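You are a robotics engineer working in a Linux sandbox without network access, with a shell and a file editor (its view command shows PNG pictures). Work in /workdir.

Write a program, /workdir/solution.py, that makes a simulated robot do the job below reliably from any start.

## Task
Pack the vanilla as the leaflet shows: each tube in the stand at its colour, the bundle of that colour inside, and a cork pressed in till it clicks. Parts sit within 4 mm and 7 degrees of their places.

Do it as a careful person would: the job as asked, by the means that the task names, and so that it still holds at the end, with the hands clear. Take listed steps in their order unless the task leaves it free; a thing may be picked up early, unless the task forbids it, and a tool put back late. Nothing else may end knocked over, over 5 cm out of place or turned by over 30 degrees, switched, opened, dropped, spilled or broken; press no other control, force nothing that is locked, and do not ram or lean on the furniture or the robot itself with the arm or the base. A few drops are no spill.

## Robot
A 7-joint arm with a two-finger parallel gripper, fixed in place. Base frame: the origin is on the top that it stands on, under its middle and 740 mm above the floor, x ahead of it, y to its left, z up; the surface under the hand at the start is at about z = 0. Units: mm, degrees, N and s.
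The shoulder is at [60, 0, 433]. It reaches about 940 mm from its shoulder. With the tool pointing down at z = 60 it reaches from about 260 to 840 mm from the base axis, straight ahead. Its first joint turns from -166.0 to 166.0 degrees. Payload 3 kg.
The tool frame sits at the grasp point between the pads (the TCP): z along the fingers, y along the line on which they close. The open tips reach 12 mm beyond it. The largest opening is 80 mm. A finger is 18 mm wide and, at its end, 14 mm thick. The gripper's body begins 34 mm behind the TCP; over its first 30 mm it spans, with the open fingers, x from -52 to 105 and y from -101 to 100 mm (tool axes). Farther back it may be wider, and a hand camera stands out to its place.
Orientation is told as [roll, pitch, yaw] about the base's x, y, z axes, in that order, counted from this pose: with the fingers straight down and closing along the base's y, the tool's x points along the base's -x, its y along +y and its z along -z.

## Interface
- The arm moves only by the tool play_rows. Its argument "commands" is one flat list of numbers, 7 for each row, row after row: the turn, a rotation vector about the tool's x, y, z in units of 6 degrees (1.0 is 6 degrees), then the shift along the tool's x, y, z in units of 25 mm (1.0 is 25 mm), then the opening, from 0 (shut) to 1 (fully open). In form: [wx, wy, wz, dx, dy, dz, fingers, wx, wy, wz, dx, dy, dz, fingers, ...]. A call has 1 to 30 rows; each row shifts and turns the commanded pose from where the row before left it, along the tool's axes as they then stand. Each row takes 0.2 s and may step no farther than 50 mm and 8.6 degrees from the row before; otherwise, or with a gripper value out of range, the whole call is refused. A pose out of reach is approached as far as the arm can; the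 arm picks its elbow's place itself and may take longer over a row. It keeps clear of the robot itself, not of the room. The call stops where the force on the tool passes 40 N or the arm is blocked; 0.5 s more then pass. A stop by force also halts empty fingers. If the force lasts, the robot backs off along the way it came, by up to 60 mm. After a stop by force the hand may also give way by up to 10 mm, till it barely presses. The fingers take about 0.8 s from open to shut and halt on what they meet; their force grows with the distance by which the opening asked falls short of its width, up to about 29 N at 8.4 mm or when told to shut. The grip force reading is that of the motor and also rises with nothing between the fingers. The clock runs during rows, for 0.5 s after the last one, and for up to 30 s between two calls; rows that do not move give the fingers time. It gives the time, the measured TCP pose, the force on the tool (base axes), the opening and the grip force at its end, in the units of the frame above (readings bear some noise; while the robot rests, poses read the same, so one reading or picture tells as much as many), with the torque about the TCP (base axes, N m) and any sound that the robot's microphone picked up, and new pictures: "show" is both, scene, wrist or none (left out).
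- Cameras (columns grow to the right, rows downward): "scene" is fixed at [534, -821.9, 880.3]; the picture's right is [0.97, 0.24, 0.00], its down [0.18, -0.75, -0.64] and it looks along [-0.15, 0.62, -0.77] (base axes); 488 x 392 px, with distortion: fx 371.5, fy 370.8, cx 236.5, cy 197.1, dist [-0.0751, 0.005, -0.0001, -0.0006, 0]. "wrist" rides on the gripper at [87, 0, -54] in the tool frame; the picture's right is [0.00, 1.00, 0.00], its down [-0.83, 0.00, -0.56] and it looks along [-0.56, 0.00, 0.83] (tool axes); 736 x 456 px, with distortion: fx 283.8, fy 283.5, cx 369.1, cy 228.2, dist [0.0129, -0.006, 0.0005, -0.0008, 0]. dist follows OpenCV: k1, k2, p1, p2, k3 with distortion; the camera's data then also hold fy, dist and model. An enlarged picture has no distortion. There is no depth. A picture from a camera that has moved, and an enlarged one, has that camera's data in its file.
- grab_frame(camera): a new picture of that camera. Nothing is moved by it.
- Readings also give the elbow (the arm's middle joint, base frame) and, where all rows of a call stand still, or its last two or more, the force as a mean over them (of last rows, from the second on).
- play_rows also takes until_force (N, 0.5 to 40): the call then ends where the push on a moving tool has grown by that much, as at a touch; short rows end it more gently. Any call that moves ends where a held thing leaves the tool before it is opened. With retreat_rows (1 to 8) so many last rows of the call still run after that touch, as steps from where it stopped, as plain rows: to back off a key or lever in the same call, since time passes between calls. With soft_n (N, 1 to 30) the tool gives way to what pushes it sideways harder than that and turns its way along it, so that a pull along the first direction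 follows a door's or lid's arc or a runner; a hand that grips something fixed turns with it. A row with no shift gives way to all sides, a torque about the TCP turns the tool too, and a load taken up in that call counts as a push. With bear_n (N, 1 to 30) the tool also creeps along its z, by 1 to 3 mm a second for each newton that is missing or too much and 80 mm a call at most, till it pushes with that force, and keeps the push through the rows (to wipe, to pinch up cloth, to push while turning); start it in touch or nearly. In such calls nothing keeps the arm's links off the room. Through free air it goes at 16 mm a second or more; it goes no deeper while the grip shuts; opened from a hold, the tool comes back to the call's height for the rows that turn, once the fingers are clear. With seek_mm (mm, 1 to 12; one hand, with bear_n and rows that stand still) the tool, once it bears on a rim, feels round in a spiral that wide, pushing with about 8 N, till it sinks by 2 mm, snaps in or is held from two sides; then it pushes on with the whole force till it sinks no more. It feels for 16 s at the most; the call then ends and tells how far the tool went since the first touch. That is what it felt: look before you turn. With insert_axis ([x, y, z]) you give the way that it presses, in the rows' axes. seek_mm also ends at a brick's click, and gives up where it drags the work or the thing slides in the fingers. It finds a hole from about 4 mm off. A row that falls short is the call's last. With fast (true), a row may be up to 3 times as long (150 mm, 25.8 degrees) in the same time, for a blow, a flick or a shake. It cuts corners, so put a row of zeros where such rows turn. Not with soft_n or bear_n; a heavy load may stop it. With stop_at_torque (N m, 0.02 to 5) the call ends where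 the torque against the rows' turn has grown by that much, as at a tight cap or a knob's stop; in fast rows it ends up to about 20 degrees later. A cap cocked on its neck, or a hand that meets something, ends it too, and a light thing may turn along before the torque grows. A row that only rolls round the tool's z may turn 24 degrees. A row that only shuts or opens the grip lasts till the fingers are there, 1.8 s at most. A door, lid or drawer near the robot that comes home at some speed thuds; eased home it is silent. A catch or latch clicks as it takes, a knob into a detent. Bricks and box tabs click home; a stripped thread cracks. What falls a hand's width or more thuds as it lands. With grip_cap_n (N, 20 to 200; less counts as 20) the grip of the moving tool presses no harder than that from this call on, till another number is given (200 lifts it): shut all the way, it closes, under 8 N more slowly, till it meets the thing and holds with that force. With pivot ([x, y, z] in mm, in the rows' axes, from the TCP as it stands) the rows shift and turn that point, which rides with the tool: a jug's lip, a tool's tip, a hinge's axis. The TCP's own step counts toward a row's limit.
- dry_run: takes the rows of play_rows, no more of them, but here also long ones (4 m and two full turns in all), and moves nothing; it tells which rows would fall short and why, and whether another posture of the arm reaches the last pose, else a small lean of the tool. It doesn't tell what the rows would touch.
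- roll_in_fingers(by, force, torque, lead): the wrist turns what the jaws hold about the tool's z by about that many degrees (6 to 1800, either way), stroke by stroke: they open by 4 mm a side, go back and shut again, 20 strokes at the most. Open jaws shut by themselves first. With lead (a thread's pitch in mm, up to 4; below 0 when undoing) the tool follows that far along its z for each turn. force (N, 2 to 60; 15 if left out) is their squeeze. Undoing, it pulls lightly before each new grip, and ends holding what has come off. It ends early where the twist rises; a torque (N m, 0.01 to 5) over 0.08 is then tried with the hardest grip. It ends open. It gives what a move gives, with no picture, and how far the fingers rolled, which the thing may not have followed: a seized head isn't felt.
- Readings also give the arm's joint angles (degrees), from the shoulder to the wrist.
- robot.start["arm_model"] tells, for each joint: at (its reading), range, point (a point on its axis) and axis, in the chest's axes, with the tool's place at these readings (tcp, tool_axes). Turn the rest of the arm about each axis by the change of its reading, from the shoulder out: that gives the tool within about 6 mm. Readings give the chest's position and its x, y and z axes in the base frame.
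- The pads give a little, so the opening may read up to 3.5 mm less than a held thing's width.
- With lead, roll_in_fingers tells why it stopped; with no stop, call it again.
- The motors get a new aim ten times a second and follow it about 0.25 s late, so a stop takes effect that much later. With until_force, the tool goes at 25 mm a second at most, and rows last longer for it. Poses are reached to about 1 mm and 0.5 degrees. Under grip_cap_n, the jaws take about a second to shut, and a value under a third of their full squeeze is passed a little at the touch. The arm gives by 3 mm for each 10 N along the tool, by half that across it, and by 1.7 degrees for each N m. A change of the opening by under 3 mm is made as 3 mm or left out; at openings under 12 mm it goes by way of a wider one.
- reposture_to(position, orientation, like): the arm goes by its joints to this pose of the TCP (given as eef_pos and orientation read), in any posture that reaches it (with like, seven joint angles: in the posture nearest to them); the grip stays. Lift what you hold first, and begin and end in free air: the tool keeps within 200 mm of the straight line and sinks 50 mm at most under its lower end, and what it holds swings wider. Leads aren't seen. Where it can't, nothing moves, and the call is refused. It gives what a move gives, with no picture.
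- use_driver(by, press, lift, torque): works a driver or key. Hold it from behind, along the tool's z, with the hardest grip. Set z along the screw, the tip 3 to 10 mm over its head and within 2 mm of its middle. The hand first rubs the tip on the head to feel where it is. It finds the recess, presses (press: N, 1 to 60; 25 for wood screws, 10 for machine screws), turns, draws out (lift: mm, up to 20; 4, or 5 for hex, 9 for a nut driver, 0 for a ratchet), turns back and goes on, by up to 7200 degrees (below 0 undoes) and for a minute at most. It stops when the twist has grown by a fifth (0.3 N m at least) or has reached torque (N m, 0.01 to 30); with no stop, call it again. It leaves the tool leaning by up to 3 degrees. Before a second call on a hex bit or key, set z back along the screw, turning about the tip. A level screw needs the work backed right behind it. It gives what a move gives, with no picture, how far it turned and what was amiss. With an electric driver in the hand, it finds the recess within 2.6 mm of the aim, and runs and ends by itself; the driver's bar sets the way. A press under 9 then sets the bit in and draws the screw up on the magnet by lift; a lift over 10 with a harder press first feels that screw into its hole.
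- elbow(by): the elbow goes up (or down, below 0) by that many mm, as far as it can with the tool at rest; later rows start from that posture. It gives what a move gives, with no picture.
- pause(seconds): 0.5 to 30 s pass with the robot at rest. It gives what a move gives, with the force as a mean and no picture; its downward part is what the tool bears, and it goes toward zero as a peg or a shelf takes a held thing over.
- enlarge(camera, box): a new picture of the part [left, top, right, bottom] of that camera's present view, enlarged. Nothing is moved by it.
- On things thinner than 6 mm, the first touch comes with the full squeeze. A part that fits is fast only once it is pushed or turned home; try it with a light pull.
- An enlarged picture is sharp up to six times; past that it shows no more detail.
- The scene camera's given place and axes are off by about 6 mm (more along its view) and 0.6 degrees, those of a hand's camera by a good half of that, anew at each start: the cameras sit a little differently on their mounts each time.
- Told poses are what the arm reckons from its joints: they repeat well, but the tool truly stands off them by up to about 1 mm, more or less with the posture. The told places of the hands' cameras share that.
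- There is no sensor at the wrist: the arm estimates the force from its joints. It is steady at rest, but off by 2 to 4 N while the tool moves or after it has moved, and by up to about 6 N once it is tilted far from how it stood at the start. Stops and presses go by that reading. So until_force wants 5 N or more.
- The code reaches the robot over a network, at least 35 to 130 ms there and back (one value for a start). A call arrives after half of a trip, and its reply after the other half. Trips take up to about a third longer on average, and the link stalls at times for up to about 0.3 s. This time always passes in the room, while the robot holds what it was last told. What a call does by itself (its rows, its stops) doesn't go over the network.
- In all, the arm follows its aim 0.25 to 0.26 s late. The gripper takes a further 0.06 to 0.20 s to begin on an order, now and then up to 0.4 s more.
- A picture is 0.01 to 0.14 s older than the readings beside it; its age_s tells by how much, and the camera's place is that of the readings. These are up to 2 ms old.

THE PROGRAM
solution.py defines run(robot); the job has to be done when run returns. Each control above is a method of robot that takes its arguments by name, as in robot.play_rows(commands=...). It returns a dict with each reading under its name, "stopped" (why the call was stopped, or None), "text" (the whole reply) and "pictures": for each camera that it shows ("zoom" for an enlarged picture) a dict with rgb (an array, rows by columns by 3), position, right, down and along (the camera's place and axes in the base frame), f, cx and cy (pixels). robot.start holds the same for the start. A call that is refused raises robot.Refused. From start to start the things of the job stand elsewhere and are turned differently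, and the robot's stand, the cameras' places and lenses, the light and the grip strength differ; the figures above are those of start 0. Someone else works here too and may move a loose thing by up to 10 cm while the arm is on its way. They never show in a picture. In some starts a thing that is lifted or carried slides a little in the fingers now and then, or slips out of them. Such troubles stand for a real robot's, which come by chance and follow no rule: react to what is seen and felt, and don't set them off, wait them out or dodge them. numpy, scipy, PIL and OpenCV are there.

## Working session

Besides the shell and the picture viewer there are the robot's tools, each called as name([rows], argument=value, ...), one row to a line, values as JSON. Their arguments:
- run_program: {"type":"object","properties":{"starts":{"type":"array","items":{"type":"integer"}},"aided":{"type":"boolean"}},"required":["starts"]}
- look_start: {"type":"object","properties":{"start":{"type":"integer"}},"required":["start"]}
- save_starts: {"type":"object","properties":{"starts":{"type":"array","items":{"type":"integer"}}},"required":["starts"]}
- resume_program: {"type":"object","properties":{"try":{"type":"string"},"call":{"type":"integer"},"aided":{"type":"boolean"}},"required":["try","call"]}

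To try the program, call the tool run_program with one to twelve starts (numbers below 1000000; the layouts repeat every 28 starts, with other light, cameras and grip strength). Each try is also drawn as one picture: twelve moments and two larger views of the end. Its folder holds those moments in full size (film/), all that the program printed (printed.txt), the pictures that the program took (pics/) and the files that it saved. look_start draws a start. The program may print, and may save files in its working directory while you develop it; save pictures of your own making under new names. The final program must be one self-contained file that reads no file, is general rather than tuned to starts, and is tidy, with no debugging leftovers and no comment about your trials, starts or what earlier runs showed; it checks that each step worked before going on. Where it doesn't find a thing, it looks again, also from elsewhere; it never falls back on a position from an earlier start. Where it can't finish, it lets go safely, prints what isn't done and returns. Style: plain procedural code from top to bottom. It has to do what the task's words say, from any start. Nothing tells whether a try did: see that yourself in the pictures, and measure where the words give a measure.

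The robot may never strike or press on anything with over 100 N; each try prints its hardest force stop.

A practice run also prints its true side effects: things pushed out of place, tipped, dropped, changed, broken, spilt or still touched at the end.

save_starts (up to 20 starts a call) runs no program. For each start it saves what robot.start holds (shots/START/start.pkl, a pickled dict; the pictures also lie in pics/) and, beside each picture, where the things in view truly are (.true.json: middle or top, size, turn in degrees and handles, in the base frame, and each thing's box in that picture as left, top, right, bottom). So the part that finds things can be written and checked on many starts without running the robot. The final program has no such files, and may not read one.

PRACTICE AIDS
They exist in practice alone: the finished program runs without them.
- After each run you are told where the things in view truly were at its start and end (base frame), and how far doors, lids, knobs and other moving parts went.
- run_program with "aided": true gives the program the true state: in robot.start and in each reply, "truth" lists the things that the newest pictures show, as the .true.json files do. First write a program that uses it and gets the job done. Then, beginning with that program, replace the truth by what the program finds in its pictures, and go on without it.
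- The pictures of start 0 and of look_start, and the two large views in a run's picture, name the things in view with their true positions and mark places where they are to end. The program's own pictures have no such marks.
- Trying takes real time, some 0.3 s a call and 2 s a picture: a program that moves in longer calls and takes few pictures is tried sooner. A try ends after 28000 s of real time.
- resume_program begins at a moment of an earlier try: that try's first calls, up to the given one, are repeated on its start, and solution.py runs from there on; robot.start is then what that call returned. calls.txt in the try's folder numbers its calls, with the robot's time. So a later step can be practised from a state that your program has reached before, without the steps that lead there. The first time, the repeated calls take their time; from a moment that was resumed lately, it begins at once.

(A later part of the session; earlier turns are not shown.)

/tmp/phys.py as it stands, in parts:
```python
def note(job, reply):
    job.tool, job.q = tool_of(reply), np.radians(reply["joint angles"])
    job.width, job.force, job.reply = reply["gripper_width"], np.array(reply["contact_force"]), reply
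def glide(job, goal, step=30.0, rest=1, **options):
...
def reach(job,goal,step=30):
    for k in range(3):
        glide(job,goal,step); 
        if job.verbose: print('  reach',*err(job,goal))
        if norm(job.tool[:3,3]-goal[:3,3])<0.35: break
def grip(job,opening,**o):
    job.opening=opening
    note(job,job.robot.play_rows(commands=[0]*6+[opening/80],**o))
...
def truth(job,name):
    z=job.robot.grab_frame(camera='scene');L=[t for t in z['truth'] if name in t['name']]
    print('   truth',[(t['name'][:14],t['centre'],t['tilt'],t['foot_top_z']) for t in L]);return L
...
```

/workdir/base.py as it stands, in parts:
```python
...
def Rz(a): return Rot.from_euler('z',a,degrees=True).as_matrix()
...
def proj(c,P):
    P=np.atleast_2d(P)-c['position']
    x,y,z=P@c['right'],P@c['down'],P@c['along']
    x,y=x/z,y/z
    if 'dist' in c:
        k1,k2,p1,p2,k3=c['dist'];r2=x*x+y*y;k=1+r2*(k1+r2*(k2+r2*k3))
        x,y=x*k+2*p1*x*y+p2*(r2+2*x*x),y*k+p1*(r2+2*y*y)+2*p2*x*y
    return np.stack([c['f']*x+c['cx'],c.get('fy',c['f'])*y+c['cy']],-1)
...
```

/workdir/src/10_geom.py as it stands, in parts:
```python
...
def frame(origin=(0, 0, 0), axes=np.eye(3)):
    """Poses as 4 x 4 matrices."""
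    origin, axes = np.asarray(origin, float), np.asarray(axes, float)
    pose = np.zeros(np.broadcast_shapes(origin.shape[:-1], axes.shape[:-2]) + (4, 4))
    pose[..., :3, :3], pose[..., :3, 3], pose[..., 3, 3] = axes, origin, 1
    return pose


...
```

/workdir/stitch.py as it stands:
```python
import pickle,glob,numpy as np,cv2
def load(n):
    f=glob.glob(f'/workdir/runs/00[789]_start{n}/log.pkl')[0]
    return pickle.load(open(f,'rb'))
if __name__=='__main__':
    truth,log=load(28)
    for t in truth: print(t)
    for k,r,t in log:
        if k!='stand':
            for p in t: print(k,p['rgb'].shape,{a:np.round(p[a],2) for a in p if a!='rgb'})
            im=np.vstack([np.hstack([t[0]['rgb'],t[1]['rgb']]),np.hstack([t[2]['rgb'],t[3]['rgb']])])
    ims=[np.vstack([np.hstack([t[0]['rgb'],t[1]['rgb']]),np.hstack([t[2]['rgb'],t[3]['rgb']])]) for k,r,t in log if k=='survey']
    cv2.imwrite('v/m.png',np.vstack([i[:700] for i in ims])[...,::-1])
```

```bash
cd /workdir && cut -c1-200 runs/010_start0/printed.txt | head -62; head -30 runs/010_start0/calls.txt | cut -c1-200; grep -i -c click runs/010_start0/calls.txt; python3 - <<'EOF'
import pickle,cv2,numpy as np
L=pickle.load(open('runs/010_start0/log.pkl','rb'))
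ims=[c['rgb'] for n,r,c in L[:8]]
cv2.imwrite('v/m.png',np.vstack([np.hstack(ims[i:i+2]) for i in range(0,8,2)])[...,::-1])
EOF
```

```text
  reach [ 0.3 -0.3  0.8] 0.14
  reach [-0.1  0.6 -0.3] 0.14
  reach [-0.2 -0.1 -0.5] 0.57
[-0.2  0.1  0.4] 0.17
grip z 132.4 w 29.4 F [-3.3 -0.1  0.8] T [-0.22, -0.72, 0.19] []
lift z 202.2 w 29.4 F [-0.9 -1.  -0.5] T [0.15, -0.28, 0.0] []
  reach [-0.3  0.7 -0.3] 0.17
  reach [0.5 0.3 0.2] 0.57
  reach [-0.3  0.1 -0.1] 0.17
over z 173.9 w 29.4 F [-2.2  0.1  0.8] T [0.0, -0.47, 0.06] []
   truth [('red label tube', [447.0, -199.0, 117.0], 0, [42.0, 192.0])]
STOP stopped in row 20: the force on the tool changed by as much as was asked; the commanded pose now lies on the row's line, as far along as the tool got
down z 140.3 w 29.4 F [-2.8  0.7  0.3] T [-0.26, -0.57, 0.08] []
   truth [('red label tube', [448.0, -199.0, 83.0], 0, [8.0, 158.0])]
   truth [('red label tube', [447.0, -199.0, 83.0], 0, [8.0, 158.0])]
[2.12837047        inf 1.78238214        inf] [[ 0.48  0.73  0.48]
 [ 0.52 -0.68  0.52]
 [ 0.71  0.   -0.71]]
at z 30.3 w 36.3 F [-2.7 -2.   0.4] T [0.07, -0.48, 0.04] []
grip z 30.4 w 17.8 F [-2.5 -2.3  0.6] T [0.09, -0.5, 0.04] []
lift z 99.9 w 17.8 F [-3.  -2.5 -0.8] T [0.14, -0.51, -0.22] []
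   truth [('red tied vanil', [672.0, -315.0, 92.0], 90, [84.0, 100.0])]
2.538843903523566
over z 266.9 w 17.8 F [-1.4 -0.5  2.1] T [-0.15, -0.51, 0.29] []
   truth [('red tied vanil', [447.0, -199.0, 231.0], 0, [168.0, 294.0])]
down z 178.7 w 17.8 F [-1.1 -0.3  2.3] T [-0.05, -0.42, 0.28] []
open z 178.6 w 36.0 F [-1.2 -0.3  2.5] T [-0.04, -0.43, 0.27] []
   truth [('red label tube', [447.0, -199.0, 83.0], 0, [8.0, 158.0]), ('red tied vanil', [447.0, -199.0, 77.0], 0, [14.0, 140.0])]
grip z 26.3 w 33.3 F [-0.1  1.5  2.5] T [-0.29, -0.11, 0.06] []
lift z 96.3 w 33.3 F [-0.8 -0.4  1. ] T [-0.1, -0.33, 0.12] []
over z 189.7 w 33.3 F [-2.2  1.   0. ] T [-0.18, -0.43, -0.05] []
push z 187.0 w 33.3 F [-1.7  0.6  0.6] T [-0.09, -0.27, 0.0] []
push z 185.6 w 33.3 F [-1.8  0.4  1.3] T [-0.06, -0.34, 0.14] []
push z 183.5 w 33.3 F [-1.8  0.9  1.8] T [-0.11, -0.4, 0.04] []
push z 181.1 w 33.3 F [-1.6  0.8  1.5] T [-0.21, -0.35, 0.04] []
push z 179.3 w 33.3 F [-1.5  0.9  1.2] T [-0.13, -0.36, 0.19] []
push z 176.9 w 33.3 F [-1.3  0.6  1.2] T [-0.12, -0.23, 0.16] []
push z 175.3 w 33.3 F [-1.4 -0.2  1.5] T [-0.04, -0.3, 0.11] []
push z 173.8 w 33.3 F [-1.2 -0.3  2.7] T [0.04, -0.44, 0.08] []
push z 173.7 w 33.3 F [-2.  -0.2  7. ] T [0.09, -0.32, 0.1] []
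push z 173.7 w 33.3 F [-1.5  0.3 11.2] T [-0.03, -0.15, 0.11] []
push z 173.6 w 33.3 F [-1.7  0.1 15.8] T [-0.02, -0.09, 0.08] []
push z 172.3 w 33.3 F [-1.6  0.2 18.6] T [0.08, -0.22, 0.09] []
push z 172.3 w 33.3 F [-2.4 -1.  23.2] T [0.07, -0.26, 0.05] []
clock: 95.8
eef_pos: [449.8, -199.7, 172.3]
orientation: [0.1, 0.4, 144.0]
contact_force: [-2.4, -1.0, 23.2]
mean force: [-2.5, -0.97, 23.32]
ft_torque: [0.07, -0.26, 0.05]
gripper_width: 33.3
gripper_force: 29.1
joint angles: [-31.2, 13.8, 3.5, 148.8, -3.2, 17.1, -168.7]
elbow: [195.1, -75.7, 719.9]
joints allow a turn about the tool's z of: [340.0, -80.0]
chest position: [0.0, -0.0, 432.9]
chest axes: [[1.0, 0.0, 0.0003], [0.0, 1.0, -0.0001], [-0.0003, 0.0001, 1.0]]
   truth [('cork stopper', [448.0, -199.0, 159.0], 0, [146.0, 173.0]), ('cork stopper', [483.0, -361.0, 13.0], 0, [0.0, 27.0]), ('cork stopper', [296.0, -228.0, 13.0], 0, [0.0, 27.0]), ('cork stopper'
   truth [('red label tube', [448.0, -199.0, 83.0], 0, [8.0, 158.0]), ('red tied vanil', [448.0, -199.0, 77.0], 0, [14.0, 140.0])]
[0.2 0.4 0. ] 0.58
grip z 132.0 w 29.7 F [-1.1 -1.3  0.3] T [-0.05, -0.29, 0.12] []
lift z 202.2 w 29.7 F [-1.1 -0.1 -1. ] T [0.0, -0.31, 0.13] []
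1 1.6 s reposture_to
2 2.8 s play_rows
3 3.8 s play_rows
4 4.8 s play_rows
5 5.8 s play_rows
6 7.4 s play_rows
7 9.5 s play_rows
8 11.3 s play_rows
9 11.4 s grab_frame
10 13.6 s reposture_to
11 14.8 s reposture_to
12 15.8 s play_rows
13 16.8 s play_rows
14 17.8 s play_rows
15 17.9 s grab_frame
16 18.0 s grab_frame
17 22.6 s play_rows
18 22.6 s grab_frame
19 23.8 s play_rows
20 25.4 s play_rows
21 25.5 s grab_frame
22 27.0 s reposture_to
23 28.8 s reposture_to
24 30.4 s reposture_to
25 31.6 s play_rows
26 32.6 s play_rows
27 35.8 s play_rows
28 37.0 s play_rows
29 38.8 s play_rows
30 38.9 s grab_frame
0
```

View /workdir/v/m.png

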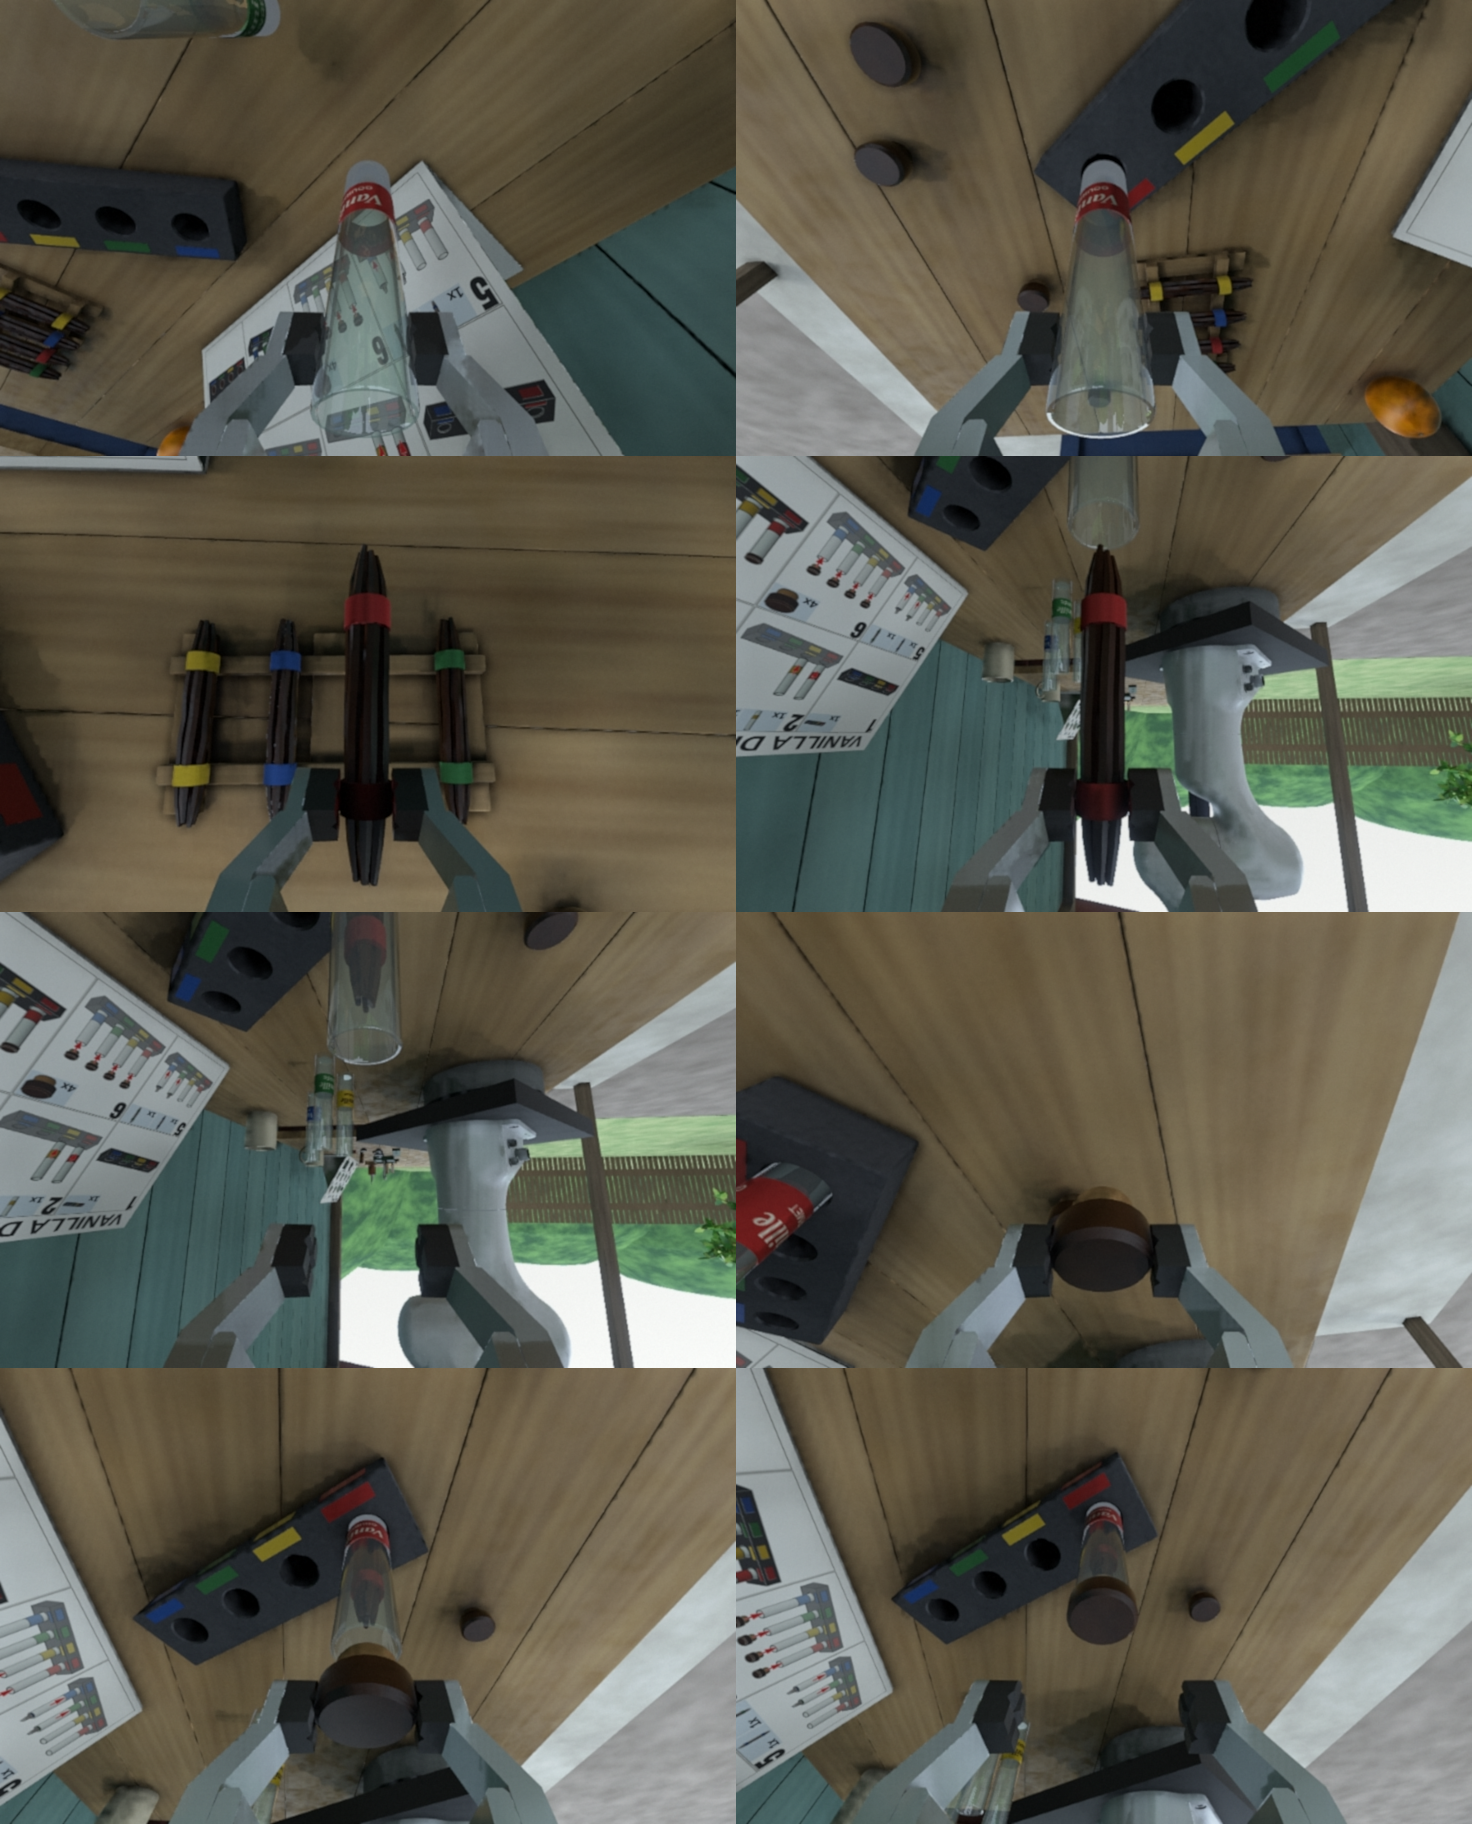

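```bash
cd /workdir && sed -n '/^def note/,/^def run/p' /tmp/phys.py | head -n -1 > /tmp/physlib.py && cat > /tmp/p2.py <<'EOF'
def run(robot):
    job=SimpleNamespace(robot=robot,opening=80,chance=np.random.default_rng(0),log=[],verbose=False)
    note(job,robot.play_rows(commands=[0]*6+[.5]));base=set(job.reply)
    grip(job,0)
    for xy,mode in (([455,-133],0),([448,-199],1)):
        reach(job,frame([*xy,200],job.tool[:3,:3]));reach(job,frame([*xy,187],job.tool[:3,:3]))
        if mode==0:
            for i in range(20):
                note(job,robot.play_rows(commands=[0,0,0,0,0,1/25,0]+[0]*14))
                print(job.tool[2,3],job.force,job.reply['stopped'],{k:job.reply[k] for k in set(job.reply)-base-{'mean force'}},[l for l in job.reply['text'].split('\n') if l.split(':')[0] not in base and 'joint' not in l and 'mean' not in l])
                if job.reply['stopped']: break
        else:
            note(job,robot.play_rows(commands=[0]*7*20,bear_n=30));print(job.reply['text'])
        glide(job,frame([*xy,215],job.tool[:3,:3]));truth(job,'cork')
        z=robot.grab_frame(camera='scene');c=z['pictures']['scene']
    glide(job,frame([450,-166,300],job.tool[:3,:3]))
    P=np.array([451,-166,160.])-c['position'];u=c['f']*P@c['right']/(P@c['along'])+c['cx'];v=c['f']*P@c['down']/(P@c['along'])+c['cy']
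    robot.enlarge(camera='scene',box=[int(u-30),int(v-24),int(u+30),int(v+24)])
EOF
cat src/10_geom.py src/20_arm.py /tmp/head.py /tmp/physlib.py /tmp/p2.py > solution.py; tail -3 runs/010_start0/calls.txt
```

```text
161 213.1 s grab_frame
162 213.2 s grab_frame
163 213.3 s grab_frame
```

resume_program(try="010_start0", call=163, aided=true)

```text
start 0: the program ran to its end; ended at 258 s after 40 calls; force stops 1, the hardest at 44 N; side effects: none; picture: runs/011_start0/film.png
truly, at the start (base frame, mm): vanilla stand middle [458.0, -100.0, 17.0], turned 84.0 degrees; red label tube middle [402.0, 164.0, 75.0], turned -48.0 degrees; red tied vanilla bundle middle [672.0, -315.0, 22.0], turned -43.0 degrees; yellow label tube middle [238.0, 125.0, 75.0], turned 171.0 degrees; yellow tied vanilla bundle middle [596.0, -245.0, 22.0], turned -43.0 degrees; green label tube middle [303.0, 87.0, 75.0], turned 164.0 degrees; green tied vanilla bundle middle [710.0, -350.0, 22.0], turned -43.0 degrees; blue label tube middle [237.0, 243.0, 75.0], turned 111.0 degrees; blue tied vanilla bundle middle [634.0, -280.0, 22.0], turned -43.0 degrees; cork stopper middle [315.0, -303.0, 13.0], turned 135.0 degrees; cork stopper middle [483.0, -361.0, 13.0], turned 161.0 degrees; cork stopper middle [296.0, -228.0, 13.0], turned -22.0 degrees; cork stopper middle [672.0, -487.0, 13.0], turned 158.0 degrees; vanilla leaflet middle [628.0, 133.0, 133.0], turned -45.0 degrees
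truly, at the end (base frame, mm): vanilla stand middle [458.0, -100.0, 17.0], turned 84.0 degrees; red label tube middle [448.0, -199.0, 83.0], turned -99.0 degrees; red tied vanilla bundle middle [448.0, -199.0, 77.0], turned -141.0 degrees; yellow label tube middle [455.0, -133.0, 83.0], turned -106.0 degrees; yellow tied vanilla bundle middle [454.0, -133.0, 77.0], turned 68.0 degrees; green label tube middle [303.0, 87.0, 75.0], turned 164.0 degrees; green tied vanilla bundle middle [710.0, -350.0, 22.0], turned -43.0 degrees; blue label tube middle [237.0, 243.0, 75.0], turned 111.0 degrees; blue tied vanilla bundle middle [634.0, -280.0, 22.0], turned -43.0 degrees; cork stopper middle [448.0, -199.0, 159.0], turned 159.0 degrees; cork stopper middle [455.0, -133.0, 159.0], turned -175.0 degrees; cork stopper middle [296.0, -228.0, 13.0], turned -22.0 degrees; cork stopper middle [672.0, -487.0, 13.0], turned 158.0 degrees; drying rest middle [653.0, -297.0, 7.0], turned -43.0 degrees; vanilla leaflet middle [628.0, 133.0, 133.0], turned -45.0 degrees
186.1 [-1.5  0.5  1.2] None {} []
185.2 [-1.2  0.   1.9] None {} []
185.2 [-1.5  0.   4.2] None {} []
185.2 [-1.8 -0.2  6.9] None {} []
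185.3 [-2.3  0.1  9.4] None {} []
185.3 [-2.3  0.2 11.5] None {} []
185.2 [-2.4 -0.4 13.8] None {} []
185.2 [-3.1 -0.1 16.1] None {} []
185.2 [-3.5 -0.4 18.5] None {} []
185.1 [-4.2 -0.5 21.2] None {} []
185.1 [-4.  -0.3 23.6] None {} []
184.9 [-5.6 -0.5 26.4] None {} []
185.0 [-5.5 -0.1 28.7] None {} []
185.0 [-5.7 -0.4 31.2] None {} []
185.0 [-6.2 -0.2 33.7] None {} []
185.4 [-6.4 -0.5 36.2] None {} []
185.4 [-6.5 -0.4 38.4] None {} []
185.4 [-6.8 -0.2 40.8] None {} []
185.5 [-1.1  0.6  2.3] stopped in row 3: the force on the tool passed its limit at 44 N (the readings are from after the stop); the commanded pose is now the measured one {'stopped in row 3': 'the force on the tool passed its limit at 44 N (the readings are from after the stop); the commanded pose is now the measured one', 'stops so far': '1, the hardest at 44 N'} ['stops so far: 1, the hardest at 44 N', 'stopped in row 3: the force on the tool passed its limit at 44 N (the readings are from after the stop); the commanded pose is now the measured one']
   truth [('cork stopper', [448.0, -199.0, 159.0], 0, [146.0, 173.0]), ('cork stopper', [455.0, -133.0, 159.0], 0, [146.0, 173.0]), ('cork stopper', [296.0, -228.0, 13.0], 0, [0.0, 27.0]), ('cork stopper', [672.0, -487.0, 13.0], 0, [0.0, 27.0])]
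clock: 254.9
eef_pos: [450.7, -200.3, 185.2]
orientation: [-0.1, 0.5, 144.0]
contact_force: [-4.9, 2.3, 31.4]
mean force: [-4.64, 2.02, 28.11]
ft_torque: [-0.19, -0.01, -0.02]
gripper_width: 0.0
gripper_force: 0.0
joint angles: [-18.6, 11.7, -7.6, 149.0, 4.8, 19.0, -174.6]
elbow: [193.1, -55.9, 726.0]
joints allow a turn about the tool's z of: [340.0, -80.0]
chest position: [-0.1, -0.0, 432.9]
chest axes: [[1.0, 0.0, 0.0005], [0.0, 1.0, -0.0002], [-0.0005, 0.0002, 1.0]]
stops so far: 1, the hardest at 44 N
   truth [('cork stopper', [448.0, -199.0, 159.0], 0, [146.0, 173.0]), ('cork stopper', [455.0, -133.0, 159.0], 0, [146.0, 173.0]), ('cork stopper', [296.0, -228.0, 13.0], 0, [0.0, 27.0]), ('cork stopper', [672.0, -487.0, 13.0], 0, [0.0, 27.0])]
```

```bash
cd /workdir && sed -n 58,80p runs/010_start0/calls.txt | tr '\n' ';'; cat > /tmp/p2.py <<'EOF'
def run(robot):
    job=SimpleNamespace(robot=robot,opening=0,chance=np.random.default_rng(0),log=[],verbose=False)
    note(job,robot.play_rows(commands=[0]*6+[0]));base=set(job.reply)
    for i in range(36):
        note(job,robot.play_rows(commands=[0,0,0,0,0,(4 if i<3 else 1)/25,0]+[0]*7))
        z=robot.grab_frame(camera='scene') if job.force[2]>3 and i%2 else {'truth':[]}
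        print(job.tool[2,3],job.force,{k:job.reply[k] for k in set(job.reply)-base-{'mean force'}},[l for l in job.reply['text'].split('\n') if l.split(':')[0] not in base and 'joint' not in l and 'mean' not in l],[t['foot_top_z'] for t in z['truth'] if 'cork' in t['name'] and t['centre'][2]>100])
        if job.reply['stopped'] or job.force[2]>34: break
EOF
cat src/10_geom.py src/20_arm.py /tmp/head.py /tmp/physlib.py /tmp/p2.py > solution.py
```

```text
58 76.5 s play_rows;59 77.5 s play_rows;60 77.6 s grab_frame;61 79.0 s play_rows;62 80.4 s play_rows;63 81.8 s play_rows;64 83.2 s play_rows;65 84.6 s play_rows;66 86.0 s play_rows;67 87.4 s play_rows;68 88.8 s play_rows;69 90.2 s play_rows;70 91.5 s play_rows;71 93.0 s play_rows;72 94.4 s play_rows;73 95.8 s play_rows;74 97.8 s play_rows;75 99.5 s play_rows;76 99.5 s grab_frame;77 99.6 s grab_frame;78 99.8 s grab_frame;79 101.9 s reposture_to;80 103.8 s reposture_to;
```

resume_program(try="010_start0", call=60, aided=true)

```text
start 0: the program ran to its end; ended at 109 s after 41 calls; force stops 0; side effects: vn cork0 is still touched; picture: runs/012_start0/film.png
truly, at the start (base frame, mm): vanilla stand middle [458.0, -100.0, 17.0], turned 84.0 degrees; red label tube middle [402.0, 164.0, 75.0], turned -48.0 degrees; red tied vanilla bundle middle [672.0, -315.0, 22.0], turned -43.0 degrees; yellow label tube middle [238.0, 125.0, 75.0], turned 171.0 degrees; yellow tied vanilla bundle middle [596.0, -245.0, 22.0], turned -43.0 degrees; green label tube middle [303.0, 87.0, 75.0], turned 164.0 degrees; green tied vanilla bundle middle [710.0, -350.0, 22.0], turned -43.0 degrees; blue label tube middle [237.0, 243.0, 75.0], turned 111.0 degrees; blue tied vanilla bundle middle [634.0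, -280.0, 22.0], turned -43.0 degrees; cork stopper middle [315.0, -303.0, 13.0], turned 135.0 degrees; cork stopper middle [483.0, -361.0, 13.0], turned 161.0 degrees; cork stopper middle [296.0, -228.0, 13.0], turned -22.0 degrees; cork stopper middle [672.0, -487.0, 13.0], turned 158.0 degrees; vanilla leaflet middle [628.0, 133.0, 133.0], turned -45.0 degrees
truly, at the end (base frame, mm): vanilla stand middle [458.0, -100.0, 17.0], turned 84.0 degrees; red label tube middle [449.0, -200.0, 83.0], turned -98.0 degrees; red tied vanilla bundle middle [449.0, -200.0, 77.0], turned -139.0 degrees; yellow label tube middle [238.0, 125.0, 75.0], turned 171.0 degrees; yellow tied vanilla bundle middle [596.0, -245.0, 22.0], turned -43.0 degrees; green label tube middle [303.0, 87.0, 75.0], turned 164.0 degrees; green tied vanilla bundle middle [710.0, -350.0, 22.0], turned -43.0 degrees; blue tied vanilla bundle middle [634.0, -280.0, 22.0], turned -43.0 degrees; cork stopper middle [450.0, -201.0, 159.0], turned 161.0 degrees; cork stopper middle [483.0, -361.0, 13.0], turned 161.0 degrees; cork stopper middle [296.0, -228.0, 13.0], turned -22.0 degrees; cork stopper middle [672.0, -487.0, 13.0], turned 158.0 degrees; drying rest middle [653.0, -297.0, 7.0], turned -43.0 degrees; vanilla leaflet middle [628.0, 133.0, 133.0], turned -45.0 degrees
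185.1 [-1.6  1.4  1.4] {} [] []
181.1 [-0.6  1.3  1.3] {} [] []
177.2 [-0.5  1.9  2. ] {} [] []
176.3 [-0.3  2.2  2.3] {} [] []
175.2 [-0.7  2.2  2.8] {} [] []
174.2 [-0.4  2.3  2.5] {} [] []
173.8 [-1.   2.4  4.4] {} [] []
173.7 [-1.   2.5  5.7] {} [] [[147.0, 174.0]]
173.7 [-1.8  2.7  7.9] {} [] []
173.5 [-2.   2.2 10.5] {} [] [[147.0, 174.0]]
173.4 [-1.7  2.8 12.5] {} [] []
173.3 [-1.7  2.7 14.8] {} [] [[147.0, 174.0]]
173.3 [-2.3  3.  17.5] {} [] []
173.3 [-2.7  2.7 19.4] {} [] [[147.0, 174.0]]
172.2 [-2.8  3.  19.7] {'heard': 'snap'} ['heard: snap'] []
172.2 [-3.3  3.3 21.6] {} [] [[146.0, 173.0]]
172.1 [-2.7  3.2 23.5] {} [] []
171.9 [-3.   2.6 24.6] {} [] [[146.0, 173.0]]
171.7 [-3.   2.7 24.8] {} [] []
170.9 [-3.3  3.2 27.4] {} [] [[146.0, 173.0]]
170.6 [-3.4  3.2 30. ] {} [] []
170.6 [-3.9  2.3 30.1] {} [] [[146.0, 173.0]]
170.4 [-4.8  2.3 33. ] {} [] []
167.4 [-3.5  2.3 27. ] {} [] [[146.0, 173.0]]
166.0 [-2.1  2.2 24.8] {} [] []
165.2 [-3.4  1.9 27.5] {} [] [[146.0, 173.0]]
165.2 [-4.9  1.5 29.8] {} [] []
165.3 [-3.6  1.1 31.9] {} [] [[146.0, 173.0]]
165.3 [-4.9  0.7 34.6] {} [] []
```

```bash
cd /workdir
cat > cstat.py <<'EOF'
from base import *
from stitch import load
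import glob
N=sorted(int(f.split('start')[1]) for f in glob.glob('runs/00[78]_start*'))
def patch(c,P,r):
    u=proj(c,P)[0];d=(np.array(P)-c['position'])@c['along']
    if d<50: return None
    h=int(r*c['f']/d);H,W=c['rgb'].shape[:2];x,y=int(u[0]),int(u[1])
    if x-h<0 or y-h<0 or x+h>=W or y+h>=H or (y-c['cy'])/c['f']>.25: return None
    return cv2.blur(c['rgb'],(3,3))[y-h:y+h+1,x-h:x+h+1].reshape(-1,3).astype(float)
def f(p):
    l=np.log(p+6);return np.stack([l[:,0]-l[:,1],l[:,2]-l[:,1],l.mean(1)],-1)
D={'red':[1,.0,0],'yellow':[0,-1,0],'green':[-1,-.5,0],'blue':[-.5,1,0]}
out={}
for n in N:
    truth,log=load(n)
    for k,r,ts in log:
        if k!='survey': continue
        for c in ts:
            def add(name,P,r,d,q=.06):
                p=patch(c,P,r)
                if p is None: return
                F=f(p);o=np.argsort(-F@d) if d is not None else np.arange(len(F))
                out.setdefault(name,[]).append([n,*np.median(F[o[:max(3,int(len(o)*q))]],0)])
            for t in truth:
                C=np.array(t['centre']);R=Rz(t['yaw']);col=t['name'].split()[0]
                if 'stand' in t['name']:
                    for col,x in zip(D,(-99,-33,33,99)):
                        add('mark '+col,C+R@[x,-28.5,17],10,D[col]);add('hole',C+R@[x,0,17],8,[0,0,-1],.3)
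                    add('slate',C+R@[0,12,17],6,None,1);add('wood',C+R@[0,80,-17],15,None,1);add('wood',C+R@[0,-80,-17],15,None,1)
                if 'bundle' in t['name']:
                    for s in(1,-1): add('tie '+col,C+R@[0,35*s,5],12,D[col])
                    add('pod',C+[0,0,5],8,[0,0,-1],.4)
                if 'tube' in t['name'] and t['tilt']<45:
                    v=C-c['position']
                    if np.hypot(*v[:2])>-.4*v[2]: add('label '+col,C+[0,0,-27],18,D[col],.04)
                if 'cork' in t['name']: add('cork',C+[0,0,14],7,None,1)
                if 'leaflet' in t['name']: add('paper',C+R@[0,-30,0],40,[0,0,1],.4)
                if 'orange' in t['name']: add('orange',C,15,None,1)
                if 'mug' in t['name']: add('mug',C,30,[0,1,1],.2)
for k in sorted(out):
    a=np.array(out[k])[:,1:];print(f'{k:14s}{len(a):4d}',*[np.round(np.percentile(a[:,i],[2,16,50,84,98]),2) for i in range(3)])
w=np.array(out['wood']);p=np.array(out['paper'])
for n in N: print(n,np.round(np.median(w[w[:,0]==n,1:],0),2),np.round(np.median(p[p[:,0]==n,1:],0),2))
EOF
python3 cstat.py
```

```text
cork           194 [0.15 0.19 0.25 0.3  0.36] [-0.3  -0.21 -0.14 -0.08  0.  ] [3.42 3.63 3.79 3.95 4.17]
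hole           214 [0.   0.   0.   0.   0.15] [0. 0. 0. 0. 0.] [1.79 1.79 1.84 1.95 2.19]
label blue      22 [-0.52 -0.47 -0.37 -0.31 -0.22] [0.4  0.45 0.51 0.56 0.63] [3.64 3.84 3.96 4.28 4.39]
label green     17 [-0.67 -0.63 -0.5  -0.35 -0.19] [-0.68 -0.64 -0.56 -0.46 -0.3 ] [3.32 3.47 3.9  4.04 4.34]
label red       28 [0.73 0.9  1.13 1.25 1.34] [-0.26 -0.19 -0.12 -0.07  0.04] [3.24 3.52 3.91 4.08 4.23]
label yellow    17 [0.11 0.17 0.19 0.23 0.26] [-1.63 -1.52 -1.37 -1.18 -0.99] [3.51 3.73 3.95 4.24 4.49]
mark blue       52 [-0.62 -0.58 -0.51 -0.45 -0.41] [0.51 0.56 0.59 0.62 0.7 ] [3.93 4.   4.11 4.24 4.36]
mark green      52 [-0.74 -0.72 -0.65 -0.6  -0.53] [-0.63 -0.59 -0.56 -0.49 -0.43] [3.82 3.87 4.02 4.13 4.23]
mark red        53 [1.01 1.1  1.17 1.24 1.36] [-0.11 -0.07 -0.03  0.    0.09] [3.76 3.84 3.99 4.09 4.18]
mark yellow     53 [0.11 0.13 0.16 0.18 0.24] [-1.53 -1.37 -1.28 -1.19 -1.08] [4.29 4.33 4.47 4.59 4.69]
mug              3 [0.01 0.01 0.01 0.02 0.03] [-0.15 -0.15 -0.14 -0.12 -0.11] [4.64 4.66 4.71 4.91 4.99]
orange           3 [0.48 0.48 0.49 0.49 0.49] [-1.28 -1.28 -1.28 -1.18 -1.14] [4.22 4.24 4.31 4.39 4.42]
paper           16 [-0.04 -0.01  0.    0.02  0.07] [-0.06 -0.06 -0.05 -0.01  0.02] [5.09 5.21 5.3  5.4  5.46]
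pod            210 [0.11 0.21 0.31 0.4  0.45] [-0.36 -0.31 -0.21 -0.1   0.  ] [2.51 2.9  3.18 3.46 3.82]
slate           52 [-0.08 -0.05 -0.02  0.02  0.06] [-0.02  0.    0.03  0.05  0.14] [3.72 3.81 3.94 4.1  4.22]
tie blue       105 [-0.58 -0.49 -0.45 -0.42 -0.41] [0.5  0.52 0.55 0.58 0.65] [3.21 3.75 4.08 4.23 4.42]
tie green       94 [-0.71 -0.65 -0.61 -0.58 -0.56] [-0.62 -0.57 -0.52 -0.49 -0.44] [3.31 3.7  3.95 4.09 4.32]
tie red        105 [1.02 1.05 1.08 1.13 1.22] [-0.12 -0.08 -0.05  0.    0.07] [3.12 3.59 3.92 4.1  4.27]
tie yellow     108 [0.1  0.13 0.16 0.18 0.2 ] [-1.46 -1.31 -1.22 -1.17 -1.11] [3.31 4.05 4.41 4.57 4.7 ]
wood           104 [0.13 0.16 0.19 0.22 0.29] [-0.42 -0.38 -0.34 -0.3  -0.23] [3.89 4.2  4.41 4.6  4.73]
28 [ 0.19 -0.34  4.38] [-0.01 -0.04  5.25]
29 [ 0.15 -0.25  4.58] [-0.01  0.03  5.38]
30 [ 0.15 -0.3   4.37] [nan nan nan]
31 [ 0.18 -0.34  4.63] [nan nan nan]
32 [ 0.2  -0.33  4.45] [nan nan nan]
33 [ 0.17 -0.32  4.44] [-0.01 -0.02  5.26]
34 [ 0.19 -0.36  4.41] [ 0.01 -0.05  5.26]
35 [ 0.14 -0.29  4.5 ] [-0.04  0.    5.28]
36 [ 0.24 -0.42  4.24] [nan nan nan]
37 [ 0.15 -0.24  4.34] [nan nan nan]
38 [ 0.2  -0.34  4.46] [ 0.01 -0.05  5.32]
39 [ 0.24 -0.4   4.51] [nan nan nan]
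41 [ 0.19 -0.35  4.52] [ 0.02 -0.05  5.46]
42 [ 0.17 -0.34  4.27] [nan nan nan]
43 [ 0.21 -0.37  4.16] [nan nan nan]
44 [ 0.2  -0.32  4.51] [nan nan nan]
46 [ 0.21 -0.36  4.35] [nan nan nan]
47 [ 0.2  -0.38  4.52] [nan nan nan]
50 [ 0.22 -0.34  4.48] [nan nan nan]
51 [ 0.2  -0.36  4.4 ] [ 0.01 -0.06  5.27]
52 [ 0.29 -0.35  4.17] [ 0.09 -0.06  5.05]
53 [ 0.17 -0.34  4.18] [nan nan nan]
numpy/_core/fromnumeric.py:3860: RuntimeWarning: Mean of empty slice.
  return _methods._mean(a, axis=axis, dtype=dtype,
numpy/_core/_methods.py:136: RuntimeWarning: invalid value encountered in divide
  ret = um.true_divide(
```

```bash
cd /workdir && python3 - <<'EOF'
import pickle,cv2,numpy as np
from base import *
from stitch import load
L=pickle.load(open('runs/010_start0/log.pkl','rb'))
def f(im,x,y):
    l=np.log(im[y-2:y+3,x-2:x+3].reshape(-1,3).mean(0)+6);return np.round([l[0]-l[1],l[2]-l[1],l.mean()],2)
P={'wood':(0,450,100),'tube foot':(0,370,170),'label':(0,385,208),'glass on leaflet':(0,350,300),'teal':(0,650,300),'finger':(0,260,400),'pad':(0,310,350),'paper':(0,250,350),
'cork top':(1,142,50),'cork side':(1,178,66),'cork shadow':(1,192,70),'foot2':(1,367,172),'glass on wood':(1,365,300),'slate':(1,400,130),'orange':(1,665,405),'floor':(1,100,400),
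'tie shade':(2,365,345),'pod':(2,367,250),'rail':(2,240,210),'rest shadow':(2,315,250),'tie glass':(4,365,22),'pod glass':(4,365,65),'glass':(4,365,120),'mug':(4,262,218),
'held top':(5,367,345),'held side':(5,367,292),'stem':(5,367,280),'held side2':(6,367,305),'stem2':(6,367,283),'top3':(7,367,250),'side3':(7,367,217),'wood dark':(5,600,100)}
for k,(i,x,y) in P.items(): print(k,f(L[i][2]['rgb'],x,y),end='; ')
truth,log=load(33);t=[t for t in truth if 'green label' in t['name']][0];print(t)
ims=[]
for k,r,ts in log:
    for c in (ts if k!='stand' else [ts]):
        u=proj(c,t['centre'])[0];H,W=c['rgb'].shape[:2]
        if 0<u[0]<W and 0<u[1]<H:
            h=110*c['f']/((np.array(t['centre'])-c['position'])@c['along'])
            ims.append(cv2.warpAffine(c['rgb'],np.array([[200/h,0,200-u[0]*200/h],[0,200/h,200-u[1]*200/h]]),(400,400),flags=cv2.INTER_CUBIC))
cv2.imwrite('v/m.png',np.hstack(ims[:5])[...,::-1])
EOF
```

```text
wood [ 0.1  -0.28  4.51]; tube foot [-0.08  0.06  4.68]; label [ 1.01 -0.03  3.72]; glass on leaflet [-0.15 -0.04  4.8 ]; teal [-0.32  0.01  4.16]; finger [-0.16  0.03  4.39]; pad [-0.07  0.06  3.82]; paper [-0.08  0.05  4.15]; cork top [0.03 0.04 4.05]; cork side [ 0.18 -0.38  3.09]; cork shadow [ 0.08 -0.14  3.8 ]; foot2 [-0.07  0.06  4.76]; glass on wood [-0.05 -0.13  4.62]; slate [-0.09  0.11  3.88]; orange [ 0.36 -0.75  4.49]; floor [-0.01 -0.    4.95]; tie shade [ 0.78 -0.02  2.57]; pod [ 0.22 -0.13  3.05]; rail [ 0.11 -0.28  3.98]; rest shadow [ 0.12 -0.26  3.97]; tie glass [ 0.26 -0.01  4.15]; pod glass [-0.03 -0.01  4.08]; glass [-0.05 -0.17  4.5 ]; mug [-0.02 -0.11  4.59]; held top [ 0.07 -0.03  3.52]; held side [ 0.34 -0.47  3.25]; stem [ 0.19 -0.44  4.08]; held side2 [ 0.34 -0.44  3.18]; stem2 [ 0.18 -0.41  4.09]; top3 [ 0.08 -0.01  3.82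]; side3 [ 0.31 -0.37  3.24]; wood dark [ 0.11 -0.23  4.7 ]; {'name': 'green label tube', 'centre': [239.0, 51.0, 15.0], 'size': [30.0, 29.0, 150.0], 'yaw': 102.0, 'tilt': 90, 'foot_top_z': [-5.0, 34.0]}
```

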